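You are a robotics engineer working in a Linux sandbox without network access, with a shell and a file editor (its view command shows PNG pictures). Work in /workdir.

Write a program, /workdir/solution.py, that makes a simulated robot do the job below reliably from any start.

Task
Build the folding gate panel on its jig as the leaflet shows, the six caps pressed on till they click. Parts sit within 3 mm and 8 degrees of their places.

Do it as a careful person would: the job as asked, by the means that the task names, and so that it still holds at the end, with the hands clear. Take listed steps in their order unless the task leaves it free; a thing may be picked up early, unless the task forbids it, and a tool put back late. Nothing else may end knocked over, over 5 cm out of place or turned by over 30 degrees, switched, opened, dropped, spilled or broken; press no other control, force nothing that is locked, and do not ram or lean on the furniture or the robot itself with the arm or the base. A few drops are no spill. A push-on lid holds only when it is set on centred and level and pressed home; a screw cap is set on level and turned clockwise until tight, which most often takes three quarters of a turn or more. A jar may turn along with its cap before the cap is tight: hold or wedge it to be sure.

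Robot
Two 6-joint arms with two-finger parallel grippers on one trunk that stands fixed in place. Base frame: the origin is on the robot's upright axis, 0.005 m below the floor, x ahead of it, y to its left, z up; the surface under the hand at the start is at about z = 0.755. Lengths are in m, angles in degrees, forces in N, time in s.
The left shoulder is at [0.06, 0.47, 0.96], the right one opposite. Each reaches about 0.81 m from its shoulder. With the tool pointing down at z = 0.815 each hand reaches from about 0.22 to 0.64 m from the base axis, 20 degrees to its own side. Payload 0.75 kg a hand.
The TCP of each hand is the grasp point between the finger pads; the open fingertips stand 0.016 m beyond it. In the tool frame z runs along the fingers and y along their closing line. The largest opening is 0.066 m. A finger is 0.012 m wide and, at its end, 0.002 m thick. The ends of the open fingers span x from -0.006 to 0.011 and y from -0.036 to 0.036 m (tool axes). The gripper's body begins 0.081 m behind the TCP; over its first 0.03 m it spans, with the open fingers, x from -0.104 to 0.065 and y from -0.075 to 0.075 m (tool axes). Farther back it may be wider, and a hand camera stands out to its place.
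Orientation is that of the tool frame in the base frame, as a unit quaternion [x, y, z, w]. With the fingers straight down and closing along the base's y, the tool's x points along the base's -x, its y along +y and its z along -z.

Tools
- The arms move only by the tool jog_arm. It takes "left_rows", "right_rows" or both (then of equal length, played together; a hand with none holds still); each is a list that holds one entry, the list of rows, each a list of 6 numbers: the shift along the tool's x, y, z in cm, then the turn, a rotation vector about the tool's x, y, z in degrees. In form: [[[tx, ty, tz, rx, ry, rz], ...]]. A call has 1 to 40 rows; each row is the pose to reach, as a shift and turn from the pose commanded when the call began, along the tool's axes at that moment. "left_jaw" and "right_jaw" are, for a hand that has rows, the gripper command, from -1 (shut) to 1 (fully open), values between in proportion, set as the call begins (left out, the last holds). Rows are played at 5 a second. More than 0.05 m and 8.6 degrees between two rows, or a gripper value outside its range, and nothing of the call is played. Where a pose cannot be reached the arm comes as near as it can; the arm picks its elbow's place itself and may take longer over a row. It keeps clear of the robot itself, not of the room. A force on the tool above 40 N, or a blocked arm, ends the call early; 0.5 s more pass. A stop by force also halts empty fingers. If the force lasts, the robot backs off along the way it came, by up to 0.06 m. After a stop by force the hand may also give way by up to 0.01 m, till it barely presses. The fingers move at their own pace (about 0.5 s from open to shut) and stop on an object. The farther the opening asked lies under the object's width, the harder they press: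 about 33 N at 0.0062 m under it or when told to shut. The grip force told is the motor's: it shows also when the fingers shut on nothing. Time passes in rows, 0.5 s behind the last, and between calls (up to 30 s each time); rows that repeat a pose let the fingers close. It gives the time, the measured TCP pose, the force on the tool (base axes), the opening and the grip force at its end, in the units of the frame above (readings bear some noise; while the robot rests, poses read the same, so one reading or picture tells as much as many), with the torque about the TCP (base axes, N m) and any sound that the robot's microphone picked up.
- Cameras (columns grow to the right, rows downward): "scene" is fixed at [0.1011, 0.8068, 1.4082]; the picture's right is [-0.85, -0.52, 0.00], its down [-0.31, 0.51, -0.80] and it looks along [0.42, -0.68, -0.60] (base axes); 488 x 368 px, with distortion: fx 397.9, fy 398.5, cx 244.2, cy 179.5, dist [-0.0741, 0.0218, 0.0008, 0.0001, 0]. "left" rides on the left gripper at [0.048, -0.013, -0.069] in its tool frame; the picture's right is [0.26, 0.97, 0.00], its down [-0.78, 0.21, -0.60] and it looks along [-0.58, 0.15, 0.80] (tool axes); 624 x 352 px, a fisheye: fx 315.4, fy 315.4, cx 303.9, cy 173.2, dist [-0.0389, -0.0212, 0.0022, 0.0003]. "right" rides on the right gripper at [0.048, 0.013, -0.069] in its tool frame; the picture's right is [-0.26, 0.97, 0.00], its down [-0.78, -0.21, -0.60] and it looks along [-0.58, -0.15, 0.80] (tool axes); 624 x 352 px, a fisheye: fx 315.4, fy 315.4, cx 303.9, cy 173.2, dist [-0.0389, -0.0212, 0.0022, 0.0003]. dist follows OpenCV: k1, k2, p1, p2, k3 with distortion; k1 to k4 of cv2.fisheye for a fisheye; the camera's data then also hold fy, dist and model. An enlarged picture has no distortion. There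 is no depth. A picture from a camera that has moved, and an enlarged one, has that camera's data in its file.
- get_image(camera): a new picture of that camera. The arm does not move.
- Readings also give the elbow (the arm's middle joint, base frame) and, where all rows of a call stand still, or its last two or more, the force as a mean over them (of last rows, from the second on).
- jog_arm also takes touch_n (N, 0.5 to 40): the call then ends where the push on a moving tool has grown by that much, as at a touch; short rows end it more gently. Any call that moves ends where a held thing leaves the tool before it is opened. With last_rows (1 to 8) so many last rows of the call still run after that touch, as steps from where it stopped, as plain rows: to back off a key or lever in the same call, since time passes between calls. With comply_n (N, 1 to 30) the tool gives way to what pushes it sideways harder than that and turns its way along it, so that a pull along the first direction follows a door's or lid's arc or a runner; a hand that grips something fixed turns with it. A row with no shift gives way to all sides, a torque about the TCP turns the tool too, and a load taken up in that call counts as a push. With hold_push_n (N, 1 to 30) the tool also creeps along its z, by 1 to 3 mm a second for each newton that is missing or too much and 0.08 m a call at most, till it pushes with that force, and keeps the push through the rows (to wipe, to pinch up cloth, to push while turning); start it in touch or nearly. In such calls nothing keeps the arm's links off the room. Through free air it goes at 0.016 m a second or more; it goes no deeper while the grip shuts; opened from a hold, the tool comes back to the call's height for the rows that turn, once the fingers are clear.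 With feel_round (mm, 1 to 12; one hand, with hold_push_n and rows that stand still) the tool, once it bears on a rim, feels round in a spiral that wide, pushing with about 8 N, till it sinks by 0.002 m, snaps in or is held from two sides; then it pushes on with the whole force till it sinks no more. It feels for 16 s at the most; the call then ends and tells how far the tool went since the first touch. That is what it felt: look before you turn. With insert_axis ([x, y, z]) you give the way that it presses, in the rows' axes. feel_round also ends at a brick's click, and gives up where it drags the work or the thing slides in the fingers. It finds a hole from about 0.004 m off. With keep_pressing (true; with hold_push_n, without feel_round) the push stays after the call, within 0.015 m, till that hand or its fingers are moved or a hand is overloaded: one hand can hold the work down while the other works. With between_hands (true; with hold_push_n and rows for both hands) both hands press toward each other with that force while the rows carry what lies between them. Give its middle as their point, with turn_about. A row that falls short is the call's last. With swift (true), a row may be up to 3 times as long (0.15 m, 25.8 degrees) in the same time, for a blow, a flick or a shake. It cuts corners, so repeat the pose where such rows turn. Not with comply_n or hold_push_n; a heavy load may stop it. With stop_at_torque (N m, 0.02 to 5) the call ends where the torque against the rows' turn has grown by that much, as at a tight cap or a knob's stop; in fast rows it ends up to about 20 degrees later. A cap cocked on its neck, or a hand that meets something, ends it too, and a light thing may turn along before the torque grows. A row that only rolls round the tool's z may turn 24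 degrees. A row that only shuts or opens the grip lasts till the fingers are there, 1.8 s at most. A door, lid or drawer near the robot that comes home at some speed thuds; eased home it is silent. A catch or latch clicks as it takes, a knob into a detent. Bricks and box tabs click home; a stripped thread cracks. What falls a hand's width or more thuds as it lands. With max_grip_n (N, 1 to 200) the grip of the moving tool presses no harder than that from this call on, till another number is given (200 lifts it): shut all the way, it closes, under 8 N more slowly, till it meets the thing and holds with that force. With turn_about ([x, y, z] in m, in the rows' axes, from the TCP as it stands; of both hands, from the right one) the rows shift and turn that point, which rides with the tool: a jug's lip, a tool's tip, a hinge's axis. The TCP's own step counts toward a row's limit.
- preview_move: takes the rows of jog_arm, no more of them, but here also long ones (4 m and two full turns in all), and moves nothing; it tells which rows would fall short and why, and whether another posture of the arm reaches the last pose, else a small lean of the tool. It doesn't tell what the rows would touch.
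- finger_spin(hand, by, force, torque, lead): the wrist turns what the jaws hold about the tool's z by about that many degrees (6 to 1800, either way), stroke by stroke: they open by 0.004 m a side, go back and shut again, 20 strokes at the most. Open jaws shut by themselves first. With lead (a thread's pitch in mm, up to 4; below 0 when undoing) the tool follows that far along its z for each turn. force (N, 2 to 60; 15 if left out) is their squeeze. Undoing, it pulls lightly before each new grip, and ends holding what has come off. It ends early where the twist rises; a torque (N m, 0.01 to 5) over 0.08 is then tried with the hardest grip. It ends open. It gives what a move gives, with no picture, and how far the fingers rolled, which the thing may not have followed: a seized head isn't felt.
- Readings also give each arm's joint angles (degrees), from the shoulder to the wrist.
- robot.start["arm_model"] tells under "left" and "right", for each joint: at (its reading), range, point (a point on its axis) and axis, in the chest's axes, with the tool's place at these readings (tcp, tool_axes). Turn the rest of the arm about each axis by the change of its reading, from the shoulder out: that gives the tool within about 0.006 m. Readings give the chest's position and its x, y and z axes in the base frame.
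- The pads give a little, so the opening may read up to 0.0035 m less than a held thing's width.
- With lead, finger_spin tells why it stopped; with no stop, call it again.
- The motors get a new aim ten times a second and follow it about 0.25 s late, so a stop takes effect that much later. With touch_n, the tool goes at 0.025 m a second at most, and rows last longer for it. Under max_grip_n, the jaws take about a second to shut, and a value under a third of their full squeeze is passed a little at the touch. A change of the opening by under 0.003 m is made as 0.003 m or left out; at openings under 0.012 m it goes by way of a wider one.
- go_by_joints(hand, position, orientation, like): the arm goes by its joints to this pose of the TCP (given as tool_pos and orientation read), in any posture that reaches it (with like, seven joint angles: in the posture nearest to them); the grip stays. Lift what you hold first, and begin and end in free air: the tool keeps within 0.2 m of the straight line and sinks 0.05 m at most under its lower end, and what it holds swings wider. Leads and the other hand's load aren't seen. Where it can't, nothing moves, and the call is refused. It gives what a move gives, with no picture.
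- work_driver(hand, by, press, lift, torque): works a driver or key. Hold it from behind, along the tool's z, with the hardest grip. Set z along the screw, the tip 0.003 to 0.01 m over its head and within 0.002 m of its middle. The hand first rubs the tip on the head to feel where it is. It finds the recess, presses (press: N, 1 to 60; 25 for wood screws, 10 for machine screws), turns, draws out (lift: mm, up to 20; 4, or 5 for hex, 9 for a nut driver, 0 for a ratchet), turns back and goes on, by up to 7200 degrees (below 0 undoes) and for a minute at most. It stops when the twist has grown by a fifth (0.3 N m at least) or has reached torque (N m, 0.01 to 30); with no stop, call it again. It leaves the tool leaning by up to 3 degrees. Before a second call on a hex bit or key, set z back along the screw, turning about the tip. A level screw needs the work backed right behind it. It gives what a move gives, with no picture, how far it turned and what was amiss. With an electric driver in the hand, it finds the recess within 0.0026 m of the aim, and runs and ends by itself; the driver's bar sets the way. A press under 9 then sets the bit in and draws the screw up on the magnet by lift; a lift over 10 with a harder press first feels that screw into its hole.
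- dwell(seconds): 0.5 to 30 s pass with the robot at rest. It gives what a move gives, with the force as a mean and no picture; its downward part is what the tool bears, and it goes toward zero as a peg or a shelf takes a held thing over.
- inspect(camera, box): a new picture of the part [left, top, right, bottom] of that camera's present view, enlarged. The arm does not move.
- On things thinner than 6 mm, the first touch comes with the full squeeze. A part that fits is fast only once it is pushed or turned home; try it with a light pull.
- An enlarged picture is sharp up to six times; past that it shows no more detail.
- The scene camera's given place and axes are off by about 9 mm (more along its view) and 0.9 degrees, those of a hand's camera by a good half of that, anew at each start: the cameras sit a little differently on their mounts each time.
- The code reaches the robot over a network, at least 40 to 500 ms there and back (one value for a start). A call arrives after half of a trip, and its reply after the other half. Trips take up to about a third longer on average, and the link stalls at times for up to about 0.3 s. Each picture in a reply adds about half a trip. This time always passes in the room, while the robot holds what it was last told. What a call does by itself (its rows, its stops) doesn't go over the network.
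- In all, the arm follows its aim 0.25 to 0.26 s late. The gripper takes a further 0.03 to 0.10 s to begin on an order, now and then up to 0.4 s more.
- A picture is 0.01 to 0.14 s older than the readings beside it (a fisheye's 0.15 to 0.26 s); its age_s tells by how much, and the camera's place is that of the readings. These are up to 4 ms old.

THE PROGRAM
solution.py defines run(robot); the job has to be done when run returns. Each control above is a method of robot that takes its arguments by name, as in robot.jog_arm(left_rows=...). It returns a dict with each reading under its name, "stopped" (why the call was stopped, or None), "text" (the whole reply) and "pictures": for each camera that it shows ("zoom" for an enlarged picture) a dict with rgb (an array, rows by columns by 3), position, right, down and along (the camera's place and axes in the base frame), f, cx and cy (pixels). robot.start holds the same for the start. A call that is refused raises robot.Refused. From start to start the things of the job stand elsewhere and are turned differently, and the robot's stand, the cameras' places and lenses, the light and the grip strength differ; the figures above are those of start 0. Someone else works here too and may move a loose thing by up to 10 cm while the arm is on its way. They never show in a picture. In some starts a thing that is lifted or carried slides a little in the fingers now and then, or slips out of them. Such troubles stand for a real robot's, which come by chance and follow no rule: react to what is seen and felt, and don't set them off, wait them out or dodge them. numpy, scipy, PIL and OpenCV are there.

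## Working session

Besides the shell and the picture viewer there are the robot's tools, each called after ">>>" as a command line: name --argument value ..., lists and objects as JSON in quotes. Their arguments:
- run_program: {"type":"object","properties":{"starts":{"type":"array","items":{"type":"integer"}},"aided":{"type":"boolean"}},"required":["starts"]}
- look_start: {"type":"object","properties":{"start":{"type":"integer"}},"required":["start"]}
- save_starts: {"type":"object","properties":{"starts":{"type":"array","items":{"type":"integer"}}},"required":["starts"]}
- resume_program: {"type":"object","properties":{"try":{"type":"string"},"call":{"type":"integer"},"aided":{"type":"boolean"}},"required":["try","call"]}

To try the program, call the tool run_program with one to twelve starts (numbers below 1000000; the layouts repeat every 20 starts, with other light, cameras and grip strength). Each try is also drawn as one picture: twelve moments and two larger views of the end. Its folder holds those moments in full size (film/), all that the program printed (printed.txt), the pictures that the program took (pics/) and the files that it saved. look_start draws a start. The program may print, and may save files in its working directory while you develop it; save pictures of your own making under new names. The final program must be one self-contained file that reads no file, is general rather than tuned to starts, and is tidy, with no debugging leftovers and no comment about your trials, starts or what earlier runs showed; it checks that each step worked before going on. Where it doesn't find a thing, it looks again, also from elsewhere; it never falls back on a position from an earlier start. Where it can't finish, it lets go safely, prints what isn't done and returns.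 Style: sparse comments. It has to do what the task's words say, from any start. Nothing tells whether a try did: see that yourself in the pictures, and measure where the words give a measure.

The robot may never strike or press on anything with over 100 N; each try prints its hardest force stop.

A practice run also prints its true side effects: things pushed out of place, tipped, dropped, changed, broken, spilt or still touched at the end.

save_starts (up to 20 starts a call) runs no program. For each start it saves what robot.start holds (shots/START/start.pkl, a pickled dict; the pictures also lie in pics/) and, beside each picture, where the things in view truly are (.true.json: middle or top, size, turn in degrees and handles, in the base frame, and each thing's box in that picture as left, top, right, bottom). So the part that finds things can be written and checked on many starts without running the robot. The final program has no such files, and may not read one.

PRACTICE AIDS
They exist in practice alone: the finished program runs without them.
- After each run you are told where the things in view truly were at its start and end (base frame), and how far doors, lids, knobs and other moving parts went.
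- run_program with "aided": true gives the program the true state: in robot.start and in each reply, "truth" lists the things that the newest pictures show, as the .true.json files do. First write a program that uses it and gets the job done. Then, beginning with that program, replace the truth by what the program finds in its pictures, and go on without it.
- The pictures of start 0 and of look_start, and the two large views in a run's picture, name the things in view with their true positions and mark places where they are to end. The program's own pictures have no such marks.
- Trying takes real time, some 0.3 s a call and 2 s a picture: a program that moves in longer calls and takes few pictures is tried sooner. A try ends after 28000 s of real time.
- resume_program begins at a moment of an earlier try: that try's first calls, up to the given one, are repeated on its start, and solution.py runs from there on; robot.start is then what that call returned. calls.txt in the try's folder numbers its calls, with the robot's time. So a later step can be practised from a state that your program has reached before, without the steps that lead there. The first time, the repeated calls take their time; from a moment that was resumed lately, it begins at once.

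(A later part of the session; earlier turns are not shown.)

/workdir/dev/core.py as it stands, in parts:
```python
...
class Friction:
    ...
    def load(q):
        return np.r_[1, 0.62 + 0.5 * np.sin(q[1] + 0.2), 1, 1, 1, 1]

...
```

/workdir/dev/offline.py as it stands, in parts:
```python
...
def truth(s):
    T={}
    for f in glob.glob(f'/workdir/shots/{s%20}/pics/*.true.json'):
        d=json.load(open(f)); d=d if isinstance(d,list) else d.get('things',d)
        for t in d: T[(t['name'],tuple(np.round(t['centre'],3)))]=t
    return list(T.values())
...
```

```bash
cd /workdir && cat dev/ed.py dev/devhook.py dev/build.py dev/holds.py dev/replay.py dev/lg.sh; ls runs | tail -30; df -h /workdir | tail -1
```

```text
def sub(fn,old,new,count=1):
    p='/workdir/src/'+fn; s=open(p).read()
    assert s.count(old)==count,(fn,s.count(old),old[:60]); open(p,'w').write(s.replace(old,new))
def between(fn,start,end,new):
    p='/workdir/src/'+fn; s=open(p).read(); assert s.count(start)==1,(fn,s.count(start),start)
    a=s.index(start); b=s.index(end,a+1) if end else len(s); open(p,'w').write(s[:a]+new+s[b:])
import numpy as np, cv2, pickle, time, traceback, os
np.set_printoptions(precision=2,suppress=True,linewidth=220)
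last=[];LOG=[];EV=[];SAVE=False;N=[0];G={};T=[0.0]
def fitted(sets):
    global last; last=sets
def draw(e,scale=1):
    im=np.clip(e.view.image*1.25,0,255); im=cv2.resize(im,None,fx=scale,fy=scale,interpolation=cv2.INTER_CUBIC); im=(255*(np.clip(im,0,255)/255.)**.75).astype(np.uint8)
    for u,f in zip(e.pixels,e.found):
        p=((u+.5)*scale-.5); cv2.circle(im,tuple((p*16).astype(int)),13,(0,255,255) if f else (255,0,0),-1,cv2.LINE_AA,4)
    return im
def say(*a):
    print('[%d %.0fs]'%(len(LOG)-1,T[0]),*[np.round(x,2) if isinstance(x,(float,np.floating)) else x for x in a],flush=True,file=open('dev.txt','a') if SAVE else None)
def event(name,**k): EV.append((len(LOG)-1,name,k))
def looked(arm,world,*a):
    event('look',hand=arm.hand,q=arm.q.copy(),tool=arm.pose(),mount=arm.mount.copy(),white=arm.white,opening=arm.opening,bodies=[(b.kind,b.pose.copy(),b.rides,b.edges,b.match,b.doubt.copy()) for b in world.bodies])
    if SAVE and last:
        os.makedirs('fit',exist_ok=True); cv2.imwrite('fit/%04d.jpg'%(len(LOG)-1),np.hstack([draw(e) for e in last])[...,::-1],[cv2.IMWRITE_JPEG_QUALITY,88])
    if a: say(*a)
class Proxy:
    def __init__(s,r): s._r=r;s.Refused=r.Refused;s.start=r.start;LOG.append(('start',{},slim(r.start)))
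    def __getattr__(s,n):
        def f(**k):
            try: r=getattr(s._r,n)(**k)
            except s.Refused as e:
                say('REFUSED',n,str(e)[:300]); LOG.append((n,k,None)); raise
            LOG.append((n,k,slim(r))); T[0]=r.get('time_s',T[0])
            if r.get('stopped'): say('STOPPED',r['stopped'][:150])
            for key in r:
                if 'sound' in key or 'heard' in key: say('SOUND',key,r[key])
            return r
        return f
def slim(r):
    r=dict(r); r['pictures']={c:{k:v for k,v in p.items() if k!='rgb'} for c,p in (r.get('pictures') or {}).items()}; return r
def wrap(run,g):
    def go(robot):
        global SAVE,G; SAVE=True; G=g; t=time.time()
        try: run(Proxy(robot))
        except Exception: print(traceback.format_exc()[-700:])
        pickle.dump((LOG,EV),open('log.pkl','wb')); print('real %.0f s cpu %.0f s'%(time.time()-t,time.process_time()))
    return go
def load(run):
    import glob
    d=glob.glob('/workdir/runs/%s*'%run)[0] if not os.path.isdir('/workdir/runs/'+run) else '/workdir/runs/'+run
    L,E=pickle.load(open(d+'/log.pkl','rb')); files=sorted(glob.glob(d+'/pics/*_zoom.png'),key=lambda f:int(os.path.basename(f).split('_')[0])); it=iter(files)
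    for n,k,r in L:
        if n=='inspect' and r: r['pictures']['zoom']['file']=next(it,None)
    return L,E
def picture(entry):
    p=dict(entry[2]['pictures']['zoom']); p['rgb']=cv2.imread(p['file'])[...,::-1].copy(); return p
def checkpoint(job):
    if not SAVE: return
    os.makedirs('cp',exist_ok=True)
    class P(pickle.Pickler):
        def persistent_id(s,o):
            if isinstance(o,Proxy): return 'robot'
            if isinstance(o,type) and G.get(o.__name__) is o and o.__name__ not in('Rotation',): return o.__name__
    P(open('cp/%d.pkl'%(len(LOG)-1+BASE[0]),'wb')).dump(job)
BASE=[0]
def restore(fn,g,robot=None):
    class U(pickle.Unpickler):
        def persistent_load(s,p): return robot if p=='robot' else g[p]
    job=U(open(fn,'rb')).load(); BASE[0]=int(os.path.basename(fn)[:-4])
    for b in job.bodies: b.solids=g['SHAPES'][b.kind]
    return job
import sys,glob,re
src=''.join(open(f).read() for f in sorted(glob.glob('/workdir/src/[a-y]_*.py')))
if len(sys.argv)>1 and sys.argv[1]=='final':
    out='\n'.join(l for l in src.split('\n') if not l.endswith('# DEV'))
    open('/workdir/solution.py','w').write(out)
else:
    src=src.replace('import itertools\n','import itertools, sys; sys.path.insert(0,"/workdir/dev"); import devhook as DEV\n',1)
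    open('/workdir/dev/core.py','w').write(src)
    if len(sys.argv)>1 and sys.argv[1]!='core':
        extra=open(sys.argv[1]).read() if sys.argv[1]!='dev' else ''
        open('/workdir/solution.py','w').write(src+'\n'+extra+'\nrun=DEV.wrap(run,globals())\n')
import os; os.environ['OMP_NUM_THREADS']=os.environ['OPENBLAS_NUM_THREADS']='1'
import sys; sys.path.insert(0,'/workdir/dev')
from errs import *
from calls import qof
class FArm:
    def __init__(s): s.held=None
    def at(s,R,c): k=R.looks[c]; s.tool=k['tool']; s.mount=k['mount']; s.opening=k['opening']; s.hand=k['hand']; s.v=R.views(c); s.q=k['q']; s.white=k['white']; return s
    def pose(s): return s.tool
    def views(s,*b): return s.v
    def camera_doubt(s): return np.diag([.7,.7,.7,.002,.002,.002])
    def found_at(s,cam,t): s.tool=cam@inv(s.mount)
def picks(R):
    cs=sorted(R.looks); cur=None
    for p,c in zip(cs,cs[1:]):
        ride=[i for i,b in enumerate(R.looks[c]['bodies']) if b[2]]
        if ride and cur: cur[2].append(c)
        elif ride:
            k=R.looks[p]; h=k['hand']; g=[i for i in range(p,c) if R.L[i][1].get(h+'_jaw')==-1][0]
            tool=k['tool']@inv(forward(h,k['q']))@forward(h,qof(R.L[g-1][2],h)); b=k['bodies'][ride[0]]; cur=[b[0],inv(tool)@b[1],[c]]
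        elif cur: yield cur; cur=None
    if cur: yield cur
def job_at(R,c):
    B,cam=R.scene(c); j=Job.__new__(Job); j.bodies=[x.loosen(0) for x in B[:-1]]; j.jig=B[0]
    for b in j.bodies:
        if b.kind in PARTS and not b.rides and norm(b.place-j.jig.place)<160: b.slot=1
    return j
def one(run):
    cv2.setNumThreads(0); R=Run(run); M=to_true(R); out=[]; DEV.say=lambda *a:None; rng=np.random.default_rng(1)
    for kind,hold,cs in picks(R):
        if family(kind) not in KINDS: continue
        arm=FArm(); arm.hold=hold@shift(0,SLIP*rng.choice([-1,1]),0)
        for n,c in enumerate(cs[:4]):
            j=job_at(R,c); arm.at(R,c); part=arm.held=[b for b in j.bodies if b.rides][0]
            T=[t for t in R.L[c][2].get('truth') or [] if t['name'].endswith(family(kind))]; t=min(T,key=lambda t:norm(np.multiply(t['centre'],1000)-apply(M,part.place)),default=None)
            if t and norm(np.multiply(t['centre'],1000)-apply(M,part.place))>25: t=None
            if t and 'slat' in kind: part.kind=t['name']; part.solids=SHAPES[part.kind]
            if t and t['tilt']>45 and kind=='cap': break
            try: j.look_at_load(arm,[2,1.5,1,1][n]); ok=1
            except Trouble: ok=0
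            part.pose=arm.pose()@arm.hold
            err=[0,0,MID[part.kind]]-apply(inv(M@part.pose),np.multiply(t['centre'],1000)) if t and norm(part.place[:2]-j.jig.place[:2])<170 else np.full(3,np.nan)
            e=edges_at(j.bodies+[j.hand(arm)],arm.pose()@arm.mount,arm.v[0]); mine=e.owner==j.bodies.index(part); y=apply(inv(arm.hold)@arm.mount,e.points[mine])[:,1]; f=e.found[mine]
            ends=min([f[s*y>(108.5 if kind=='post' else 100)].mean() for s in(-1,1) if (s*y>108.5).sum()>2],default=1)
            out.append((run,c,n,family(kind),ok,part.match,ends,err,(inv(hold)@arm.hold)[:3,3],
              [crop(e,e.view.pixels(p),24*e.view.f/p[2],170) for p in sorted(apply(inv(arm.mount)@arm.hold,key_points(kind)*.95+[0,0,8]),key=lambda p:p[1])] if ends<.4 or not ok else []))
    return out
if __name__=='__main__':
    import multiprocessing,glob
    KINDS=sys.argv[2].split(','); SLIP=float(sys.argv[3]) if len(sys.argv)>3 else 0
    O=sum(multiprocessing.Pool(2).map(one,sorted(os.path.basename(d) for d in glob.glob('/workdir/runs/%s*'%sys.argv[1]))),[]); pickle.dump(O,open('/tmp/holds.pkl','wb'))
    np.set_printoptions(precision=2)
    for k in KINDS:
        X=[o for o in O if o[3]==k]; e=np.array([o[7] for o in X if o[2]>=2]); s=np.array([o[8] for o in X if o[2]==2])
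        print(k,len(X),'fail',sum(1-o[4] for o in X),'match',np.percentile([o[5] for o in X],[5,50]),'ends<.4: %.2f'%np.mean([o[6]<.4 for o in X]),'err',np.nanmean(e,0),np.nanstd(e,0),'slip',s.mean(0),s.std(0),['%s:%d'%(o[0][9:],o[1]) for o in X if not o[4] or norm(o[7][:2])>3][:8])
    X=[o for o in O if o[9]]; X=X[::max(1,len(X)//8)][:8]
    if X: sheet([i for o in X for i in o[9]],cols=8,labels=['%s:%d'%(o[0][9:],o[1]) for o in X for i in o[9]])
import sys; sys.path.insert(0,'/workdir/dev')
from core import *
from plot import sheet,plots
class Run:
    def __init__(s,run):
        s.L,s.E=DEV.load(run); s.looks={c:k for c,n,k in s.E if n=='look'}
    def views(s,c):
        k=s.looks[c]; cs=[]
        while s.L[c][0]=='inspect': cs.insert(0,c); c-=1
        return [View(DEV.picture(s.L[i]),k['white']) for i in cs[-2:]]
    def scene(s,c):
        k=s.looks[c]; B=[]
        for kind,pose,rides,e,m,d in k['bodies']:
            b=Body(kind,pose); b.rides=rides; b.edges=e; b.match=m; b.doubt=d; B.append(b)
        h=Body('hand',k['tool'],hand_solids(k['opening'])); h.rides=True
        return B+[h],k['tool']@k['mount']
def crop(e,px,half=30,size=300,dots=True):
    sc=size/(2*half); M=np.array([[sc,0,size/2-sc*px[0]],[0,sc,size/2-sc*px[1]]])
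    im=cv2.warpAffine(e.view.image*1.25,M,(size,size),flags=cv2.INTER_CUBIC); im=(255*(np.clip(im,0,255)/255.)**.75).astype(np.uint8)
    if dots:
        for u,f in zip(e.pixels,e.found):
            p=M@np.r_[u,1]
            if (abs(p)<2000).all(): cv2.circle(im,tuple((p*16).astype(int)),22,(0,255,255) if f else (255,0,0),-1,cv2.LINE_AA,4)
    return im
def edges_at(B,cam,v):
    e=Edges(B,cam,v,1.2,None); e.linearise(B,cam,np.zeros((6,0))); e.choose(np.zeros(e.slopes.shape[1]),1.0); return e
#!/bin/bash
# lg RUN from to [all]
awk -v a=$2 -v b=$3 '{n=substr($1,2)+0; if(n>=a&&n<=b)print}' /workdir/runs/$1/dev.txt | { if [ -z "$4" ]; then grep -v " look "; else cat; fi; } | sed 's/  */ /g; s/\[ /[/g; s/ \]/]/g; s/^\[\([0-9]*\) [0-9]*s\]/\1/' | cut -c1-${W:-130}
005_start10
005_start19
006_start19
007_start19
008_start10
008_start19
009_start19
010_start19
011_start19
012_start19
013_start19
014_start19
015_start19
016_start19
017_start19
018_start10
018_start19
018_start7
019_start0
019_start1
019_start10
019_start12
019_start15
019_start17
019_start2
019_start3
019_start4
019_start5
019_start6
019_start8
/dev/vda        252G  5.8G   76G   8% /
```

```bash
cd /workdir && ls shots | tr '\n' ' '; ls shots/8 shots/8/pics; cat dev/offline.py dev/errs.py dev/rivets.py | head -90; python - <<'E'
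import json,glob
for s in sorted(glob.glob('/workdir/shots/*'),key=lambda x:int(x.split('/')[-1])):
    caps={}
    for f in glob.glob(s+'/pics/*.true.json'):
        d=json.load(open(f)); d=d['things'] if isinstance(d,dict) else d
        for t in d:
            if t.get('tilt',0)>8: caps[(t['name'],tuple(t.get('centre',t.get('top',[]))))]=t['tilt']
    print(s.split('/')[-1],caps)
E
```

```text
0 1 10 11 12 13 14 15 16 17 18 19 2 3 4 5 6 7 8 9 shots/8:
pics
start.pkl

shots/8/pics:
000_left.json
000_left.png
000_left.true.json
000_right.json
000_right.png
000_right.true.json
000_scene.json
000_scene.png
000_scene.true.json
import sys,json,glob,pickle; sys.path.insert(0,'/workdir/dev')
from core import *
def truth(s):
    T={}
    for f in glob.glob(f'/workdir/shots/{s%20}/pics/*.true.json'):
        d=json.load(open(f)); d=d if isinstance(d,list) else d.get('things',d)
        for t in d: T[(t['name'],tuple(np.round(t['centre'],3)))]=t
    return list(T.values())
class Fake:
    Refused=KeyError
    def __init__(s,n): s.start=pickle.load(open(f'/workdir/shots/{n}/start.pkl','rb'))
    def get_image(s,camera): return s.start
    def inspect(s,camera,box):
        p=s.start['pictures'][camera];f={0:145.5,60:237,128:416}[box[0]]
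        K=np.array([[p['f'],0,p['cx']-.5],[0,p['fy'],p['cy']-.5],[0,0,1]]);K2=np.array([[f,0,311.5],[0,f,311.5],[0,0,1]])
        m=cv2.fisheye.initUndistortRectifyMap(K,np.array(p['dist']),np.eye(3),K2,(624,624),cv2.CV_32FC1)
        return {'pictures':{'zoom':dict(rgb=cv2.remap(p['rgb'],*m,cv2.INTER_LINEAR),f=f,cx=312,cy=312)}}
if __name__=='__main__':
    Arm.set_jaw=lambda *a,**k:None; Bench.hover=lambda *a,**k:None; DEV.say=lambda *a:None
    for n in range(20):
        b=Bench(Fake(n));del DEV.EV[:];ok=[b.get_bearings(a) for a in b.arms[::-1]];T=truth(n);o=[]
        if b.jig:
            j=[t for t in T if 'jig' in t['name']][0];J=level(*np.multiply(j['centre'],1000),j['yaw']*DEG)
            M=min([J@spin('z',a)@inv(b.jig.pose) for a in(0,np.pi)],key=lambda T:abs(yaw_of(T)));o.append((J[:2,3]-b.jig.place[:2]).round())
            for t in b.all('tray'):
                P=[x for x in T if x['name'].endswith(t.kind[:4])];F=level(*np.mean([x['centre'] for x in P],0)*1000,P[0]['yaw']*DEG)
                D=inv(F)@M@t.pose;o+=[t.kind,D[:2,3].round(),round(wrap(yaw_of(D),np.pi)/DEG)]
        print(n,ok,*o,[max(e['all']) for _,k,e in DEV.EV if k=='try' and .4<max(e['all'])[0]<.8].__repr__().replace('np.float64',''))
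import sys; sys.path.insert(0,'/workdir/dev')
from rivets import *
MID={'post':15.5,'riveted slat':5,'plain slat':2,'spacer':2,'cap':7}
def errors(R):
    M=to_true(R); out=[]
    for c in sorted(R.looks):
        k=R.looks[c]
        for kind,pose,rides,e,m,d in k['bodies']:
            T=[t for t in R.L[c][2].get('truth') or [] if t['name'].endswith(family(kind))]
            if rides and T:
                P=M@pose; t=min(T,key=lambda t:norm(np.multiply(t['centre'],1000)-P[:3,3])); name=t['name'] if 'slat' in kind else kind
                err=[0,0,MID[name]]-apply(inv(P),np.multiply(t['centre'],1000))
                if norm(err)<40: out.append((c,kind,norm(pose[:2,3]-k['bodies'][0][1][:2,3])<170,err,m))
    return out
if __name__=='__main__':
    np.set_printoptions(precision=1); S={}
    for run in sys.argv[1:]:
        big=[]
        for c,kind,near,err,m in errors(Run(run)):
            if near: S.setdefault(family(kind),[]).append(err)
            if norm(err[:2])>(2.6 if near else 7): big.append('%d%s%s(%.0f,%.0f)%.2f'%(c,kind[:2],'' if near else '*',*err[:2],m))
        print(run[4:],' '.join(big[:14]))
    for k,v in S.items(): v=np.array(v); print(k,len(v),'median',np.median(v,0),'sd',1.48*np.median(abs(v-np.median(v,0)),0))
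import sys; sys.path.insert(0,'/workdir/dev')
from replay import *
import pickle
def to_true(R):
    j=[t for t in R.L[0][2]['truth'] if 'jig' in t['name']][0]; J=level(*np.multiply(j['centre'][:2],1000),1000*j['foot_top_z'][0],j['yaw']*DEG)
    P=R.looks[min(R.looks)]['bodies'][0][1]
    return min([J@spin('z',a)@inv(P) for a in(0,np.pi)],key=lambda T:abs(yaw_of(T)))
if __name__=='__main__':
  D=[]
  for s in (0,1,2,3,4,5,6,8,10,12,15,17):
    R=Run('019_start%d'%s); M=to_true(R); cs=sorted(R.looks); prev=None
    for i,c in enumerate(cs):
        k=R.looks[c]; T=[t for t in R.L[c][2].get('truth') or [] if t['name'].endswith('slat')]
        bodies=k['bodies'] if c>45 else R.looks[[x for x in cs if x>45][0]]['bodies']
        for j,(kind,pose,rides,e,m,d) in enumerate(bodies):
            if kind.endswith('slat') and T and (c<=45 and k['hand']=='right' or c>45 and not rides and d.size and d.max()>1.9 and m>.5):
                p=apply(M,pose[:3,3]); t=min(T,key=lambda t:norm(np.multiply(t['centre'],1000)-p))
                if norm(np.multiply(t['centre'],1000)[:2]-p[:2])<15:
                    cam=k['tool']@k['mount']; v=R.views(c)[-1]; px=v.pixels(apply(inv(cam),pose[:3,3]+[0,0,4]))
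                    if v.shows(px) and cast([Body('h',k['tool'],hand_solids(k['opening']))],cam,v.rays(px[None]))[2][0]<0: D.append((s,c,t['name'],kind,pose,cam,v,px))
  pickle.dump(D,open('/tmp/riv.pkl','wb')); print(len(D),sum(d[2]!=d[3] for d in D))
0 {}
1 {}
2 {}
3 {}
4 {}
5 {}
6 {}
7 {}
8 {('press cap', (0.275, -0.401, 0.76)): 89}
9 {}
10 {}
11 {}
12 {}
13 {}
14 {}
15 {}
16 {}
17 {('press cap', (0.256, -0.404, 0.755)): 89}
18 {}
19 {}
```

```bash
cd /workdir && cat dev/show.py dev/crops.py dev/disc.py; W=150 dev/lg.sh 019_start8 0 45 all | head -30; W=150 dev/lg.sh 019_start17 0 45 all | head -30
```

```text
import sys,cv2,glob,numpy as np
run=sys.argv[1];sc=float(sys.argv[2]);ims=[]
for a in sys.argv[3:]:
    n,_,k=a.partition(':');im=cv2.imread('/workdir/runs/%s/fit/%04d.jpg'%(run,int(n)))
    P=[im[:,i:i+624] for i in range(0,im.shape[1],624)]
    for p in([P[int(k)]] if k else P):
        p=cv2.resize(p,None,fx=sc,fy=sc,interpolation=cv2.INTER_AREA);cv2.putText(p,a,(3,16),0,.55,(0,255,255),1,cv2.LINE_AA);ims.append(p)
c=min(len(ims),max(1,int(1600/ims[0].shape[1])))
if len(ims)==4 and c==3:c=2
while len(ims)%c: ims.append(ims[0]*0)
cv2.imwrite('/tmp/l.png',np.vstack([np.hstack(ims[i:i+c]) for i in range(0,len(ims),c)]))
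import sys; sys.path.insert(0,'/workdir/dev')
import cv2, numpy as np
from plot import sheet
ims=[];lab=[];half=int(sys.argv[1]);size=int(sys.argv[2])
for a in sys.argv[3:]:
    if 'start' in a: run=a; continue
    im=cv2.imread('/workdir/runs/%s/fit/%04d.jpg'%(run,int(a)))[:,-624:,::-1]
    ims.append(cv2.resize(im[max(0,280-half):280+half,312-half:312+half],(size,size),interpolation=cv2.INTER_CUBIC)); lab.append(run.split('t')[-1]+':'+a)
sheet(ims,cols=max(1,1400//size),labels=lab)
import sys; sys.path.insert(0,'/workdir/dev')
from replay import *
class FArm:
    def __init__(s,k): s.k=k; s.mount=k['mount']; s.opening=k['opening']; s.hand=k['hand']; s.held=None
    def pose(s): return s.k['tool']
def bench_at(R,c,keep=lambda b:b.kind not in PARTS):
    B,cam=R.scene(c); b=Bench.__new__(Bench); b.bodies=[x.loosen(0) for x in B[:-1] if keep(x)]; b.jig=B[0]; return b,FArm(R.looks[c]),B
if __name__=='__main__':
    for a in sys.argv[1:]:
        if 'start' in a: R=Run(a); run=a; continue
        c=int(a); b,arm,B=bench_at(R,c); del DEV.EV[:]; b.discover(arm,R.views(c))
        print(run,c,' '.join('%s %.2f/%d'%(x.kind[:3]+x.kind[-4:]*('tray' in x.kind),x.match,x.edges) for x in b.bodies[1:]),'| rejected',[(e['kind'][:3],float(max(e['all'])[0]),int(max(e['all'])[1])) for _,k,e in DEV.EV if k=='try' and .35<max(e['all'])[0]<=.55])
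8 fingers 0.84 92 [-0.4 5.02 4.33] [169. 168. 153.]
8 jig [(np.float64(0.92), 450), (np.float64(0.4), 497), (np.float64(0.92), 450), (np.float64(0.06), 435)]
8 look r reach 3 match 414/450 cam [-0.03 0.06 0.02 -0. -0. -0.]
11 look r reach 12 match 272/369 cam [1.69 -3.68 0.25 -0.68 0.16 -0.09]
17 fingers 1.0 88 [2.82 2.03 -5.86] [146. 147. 135.]
17 jig [(np.float64(0.92), 443), (np.float64(0.38), 426), (np.float64(0.07), 443), (np.float64(0.06), 496)]
17 look l reach 3 match 1511/1645 cam [-0.03 0.07 0.06 0.01 -0.01 0.03]
20 look l reach 11 match 618/656 cam [0.83 -0.04 1.57 -0.07 -0.01 -0.24]
24 look r reach 8 match 1594/1794 cam [-1.07 0.43 -0.84 -0.15 0.05 -0.1]
28 look l reach 8 match 1155/1280 cam [-0.38 0.57 0.88 -0.15 0.31 0.22]
28 PLAN post left tilt 27 off 0 cost 3.1 rest [-0. 35. 14.5 1.57]
31 look l reach 11 match 895/977 cam [-0.25 -0.54 -0.68 0. 0.22 -0.14]
34 look l reach 4 match 748/822 cam [-0.26 -0.28 -0.02 -0.05 -0.08 -0.01]
39 TAKE miss [-0.04 0.24 -0.41] push -0.42
41 STOPPED stopped in row 8 (left hand): the held thing left the tool; the commanded pose is now the measured one
42 TROUBLE the post slipped out
8 fingers 0.9 90 [-8.14 5. 2.09] [148. 152. 148.]
8 jig [(np.float64(0.95), 434), (np.float64(0.12), 482), (np.float64(0.1), 425), (np.float64(0.47), 438)]
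8 look r reach 3 match 414/434 cam [-0. -0.01 -0. -0. 0. 0.]
11 look r reach 13 match 359/424 cam [0.9 0.32 -1.17 0.24 -0.41 0.18]
14 look r reach 9 match 1546/1700 cam [0.34 1.18 -0.87 -0.05 0.02 0.06]
20 fingers 0.99 93 [-1.69 0.74 5.25] [161. 163. 160.]
20 jig [(np.float64(0.94), 457), (np.float64(0.34), 507), (np.float64(0.08), 453), (np.float64(0.06), 462)]
20 look l reach 3 match 1316/1406 cam [-0.29 0.09 0.18 0.02 0.04 -0.]
23 look l reach 13 match 350/367 cam [1.39 -1.08 -0.81 0.29 0.02 -0.34]
26 look l reach 8 match 845/919 cam [-0.39 0.52 0.21 0.05 0.01 0.09]
30 look l reach 9 match 1137/1196 cam [-1.75 0.75 -0.33 0.05 -0.05 -0.06]
30 PLAN post left tilt 27 off 0 cost 3.1 rest [31.25 35. 14.5 1.57]
33 look l reach 8 match 785/815 cam [0.96 -1.45 0.99 0.18 0.05 -0.09]
36 look l reach 4 match 627/673 cam [0.44 -0.58 -0.22 -0.18 -0.22 -0.02]
38 TAKE miss [-0.7 -0.44 -0.51] push -3.11
42 look l reach 6 match 419/431 cam [-0.14 -0.13 0.09 0.01 0.05 0.03]
42 load match 0.91/276 w 15 slip [0.6 1.74 -2.43 0.57 -0.6 0.13]
```

```bash
cd /workdir && python dev/show.py 019_start8 1 24:1 && cp /tmp/l.png /tmp/a.png && python dev/show.py 019_start17 1 14:1 && python -c "
import cv2,numpy as np
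cv2.imwrite('/tmp/l.png',np.hstack([cv2.imread('/tmp/a.png'),cv2.imread('/tmp/l.png')]))"
```

```text
(no output)
```

View /tmp/l.png

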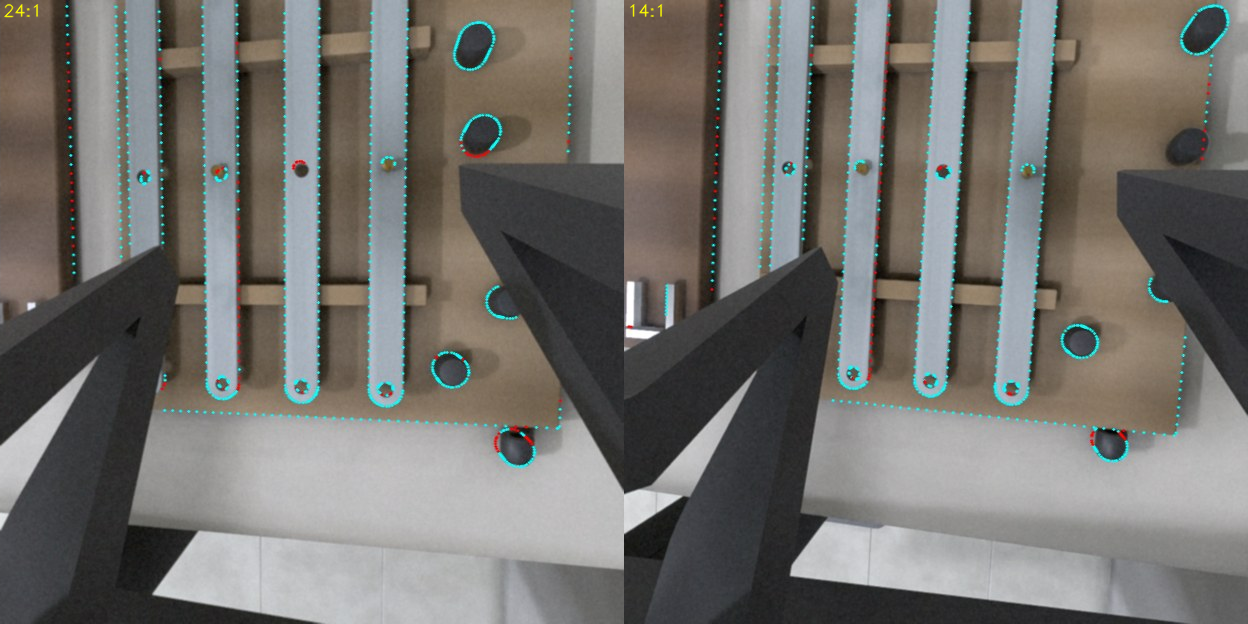

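```bash
cd /workdir && cat > /tmp/lay.py <<'E'
import sys; sys.path.insert(0,'/workdir/dev')
from offline import *
for s in range(20):
    T=truth(s); j=[t for t in T if 'jig' in t['name']][0]; o='%2d jig %4.0f %4.0f y%4.0f z%.0f'%(s,*np.multiply(j['centre'][:2],1000),j['yaw'],j['foot_top_z'][0]*1000)
    for n in('post','slat'):
        P=[t for t in T if t['name'].endswith(n)]; o+=' | %s %d %4.0f %4.0f y%4.0f'%(n,len(P),*np.mean([t['centre'][:2] for t in P],0)*1000,P[0]['yaw'])
    print(o,'sp',sum('spacer' in t['name'] for t in T),'cap',sum('cap' in t['name'] for t in T))
E
python /tmp/lay.py; grep -n "TROUBLE\|PLAN cap" runs/019_start17/dev.txt | tail -22 | cut -c1-110 | head -12
```

```text
 0 jig  495   57 y   5 z755 | post 3  495  425 y -62 | slat 4  561 -212 y -82 sp 4 cap 4
 1 jig  451 -649 y-146 z748 | post 3  764 -447 y-133 | slat 4  277 -866 y-137 sp 4 cap 4
 2 jig  493  -83 y 168 z753 | post 3  542  263 y -97 | slat 4  458 -368 y-105 sp 3 cap 5
 3 jig  533    7 y -84 z742 | post 3  485  359 y-102 | slat 4  540 -263 y -84 sp 4 cap 4
 4 jig  495 -225 y-179 z743 | post 3  605  119 y-117 | slat 4  471 -479 y -99 sp 4 cap 4
 5 jig  436    0 y -20 z758 | post 3  435  346 y -87 | slat 4  448 -270 y -88 sp 4 cap 4
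 6 jig  523   59 y -80 z756 | post 3  498  439 y-105 | slat 4  550 -196 y -83 sp 4 cap 4
 7 jig  423   53 y -79 z742 | post 3  322  393 y -73 | slat 4  454 -216 y -79 sp 4 cap 4
 8 jig  412    3 y -87 z752 | post 3  339  367 y -89 | slat 4  406 -267 y -87 sp 4 cap 4
 9 jig  448  -36 y -91 z746 | post 3  409  315 y-103 | slat 4  422 -306 y -91 sp 4 cap 4
10 jig  440   24 y -86 z742 | post 3  426  389 y-105 | slat 4  440 -246 y -86 sp 4 cap 4
11 jig  525   83 y -78 z757 | post 3  438  395 y -79 | slat 4  562 -185 y -78 sp 4 cap 4
12 jig  469  -76 y  -3 z758 | post 3  491  247 y -91 | slat 4  478 -330 y -95 sp 4 cap 4
13 jig  530   30 y -83 z743 | post 3  482  374 y -69 | slat 4  542 -240 y -83 sp 4 cap 4
14 jig  474  -94 y -93 z745 | post 3  443  250 y -79 | slat 4  429 -370 y -87 sp 4 cap 4
15 jig  516  -39 y  14 z742 | post 3  562  333 y -77 | slat 4  527 -294 y -89 sp 4 cap 4
16 jig  453   30 y -81 z752 | post 3  374  368 y -82 | slat 4  475 -240 y -81 sp 4 cap 4
17 jig  428  -27 y -93 z747 | post 3  429  307 y -81 | slat 4  396 -296 y -93 sp 4 cap 4
18 jig  463  -25 y -87 z756 | post 3  454  348 y -74 | slat 4  459 -296 y -87 sp 1 cap 6
19 jig  453   21 y -85 z744 | post 3  401  349 y -74 | slat 4  456 -249 y -85 sp 4 cap 4
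398:[705 1198s] TROUBLE the cap is not to be made out in the fingers
408:[719 1221s] PLAN cap right tilt 27 off 0 cost 0.0 
436:[770 1308s] PLAN cap right tilt 27 off 0 cost 0.0 
475:[824 1392s] PLAN cap left tilt 27 off 0 cost 2.1 
513:[885 1493s] PLAN cap right tilt 27 off 0 cost 0.2 
530:[906 1530s] TROUBLE the cap is not to be made out in the fingers
535:[910 1536s] TROUBLE the cap is not to be made out in the fingers
540:[913 1539s] TROUBLE the cap is not to be made out in the fingers
554:[926 1559s] PLAN cap left tilt 27 off 0 cost 3.1 
609:[998 1671s] TROUBLE the cap does not lie as it should
611:[1002 1677s] PLAN cap left tilt 27 off 0 cost 0.0 
614:[1008 1685s] TROUBLE the cap is not where it should be
```

```bash
cd /workdir && W=120 dev/lg.sh 019_start17 885 1010 all | grep -v "DOWN\|SETTLED" | awk 'NR<16||/TROUBLE|PLAN|PUT|TAKE/' | head -32; python dev/crops.py 90 280 019_start17 888 891 899 929 932 938 998 1005 1008 699
```

```text
885 PLAN cap right tilt 27 off 0 cost 0.2 
889 look r reach 8 match 166/209 cam [0.69 -0.13 0.66 -0.11 0.02 0.02]
892 look r reach 4 match 95/168 cam [-0.24 -0.11 0.08 0.01 -0.02 -0.]
895 TAKE miss [0.02 0.29 0.21] push -0.08
899 look r reach 6 match 44/45 cam [-0.06 -0.07 -0.08 0.01 0. -0.01]
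899 load match 0.39/71 w 14 slip [-1.38 0.3 -0.76 -0.02 -0.01 -0.]
899 look r reach 24 match 44/46 cam [-0.04 -0.04 -0.06 0.01 0.01 -0.01]
899 load match 0.53/74 w 14 slip [-1.68 0. -6.05 -0.41 -0.04 -0.]
903 look r reach 4 match 773/879 cam [-0.9 -0.52 -0.7 -0.23 0.26 0.03]
903 load match 0.51/71 w 14 slip [-0.02 0.42 -0.3 0. -0. -0.]
903 look r reach 18 match 774/877 cam [-0.03 -0.03 0. -0.01 0.01 0.]
903 load match 0.46/72 w 14 slip [-0.15 1.12 0.46 -0.04 -0.01 -0.]
903 guides [125.16 -0.03]
906 look r reach 3 match 700/770 cam [0.12 0.28 0.14 0.02 -0.05 -0.01]
906 load match 0.41/66 w 14 slip [0.01 0.76 -0.28 0.01 -0. -0.]
906 TROUBLE the cap is not to be made out in the fingers
910 TROUBLE the cap is not to be made out in the fingers
913 TROUBLE the cap is not to be made out in the fingers
926 PUT 0.73/79 [-0.69 0.6 0.]
926 PLAN cap left tilt 27 off 0 cost 3.1 
940 TAKE miss [0.62 -0.3 1.08] push -0.8
998 PUT 0.24/92 [0.48 0.2 0.]
998 TROUBLE the cap does not lie as it should
1002 PLAN cap left tilt 27 off 0 cost 0.0 
1008 TROUBLE the cap is not where it should be[ WARN:0@0.008] global loadsave.cpp:275 findDecoder imread_('/workdir/runs/019_start17/fit/0888.jpg'): can't open/read file: check file path/integrity
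Traceback (most recent call last):
  File "/workdir/dev/crops.py", line 7, in <module>
    im=cv2.imread('/workdir/runs/%s/fit/%04d.jpg'%(run,int(a)))[:,-624:,::-1]
       ~~~~~~~~~~~~~~~~~~~~~~~~~~~~~~~~~~~~~~~~~~~~~~~~~~~~~~~~^^^^^^^^^^^^^^
TypeError: 'NoneType' object is not subscriptable
```

View /tmp/l.png

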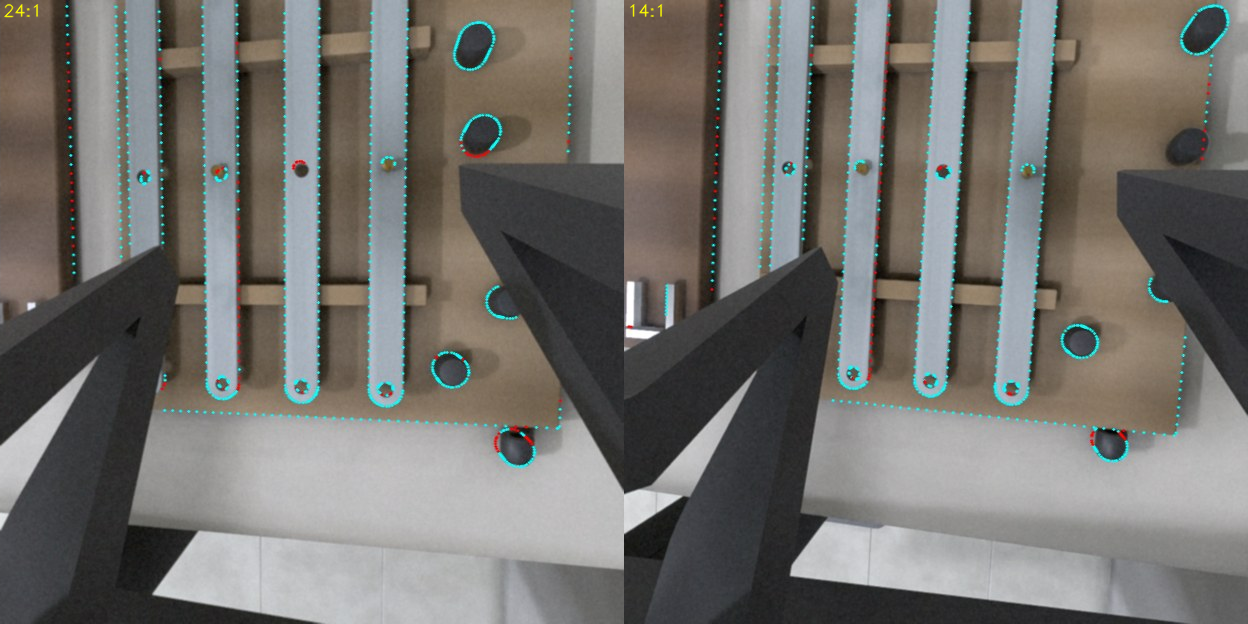

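```bash
cd /workdir && ls runs/019_start17/fit | awk -F. '$1>=926 && $1<=945{printf "%d ",$1}'; python dev/crops.py 80 240 019_start17 889 892 899 903 926 $(ls runs/019_start17/fit | awk -F. '$1>926 && $1<=945{printf "%d ",$1}') 1008 705
```

```text
926 931 934 944 
```

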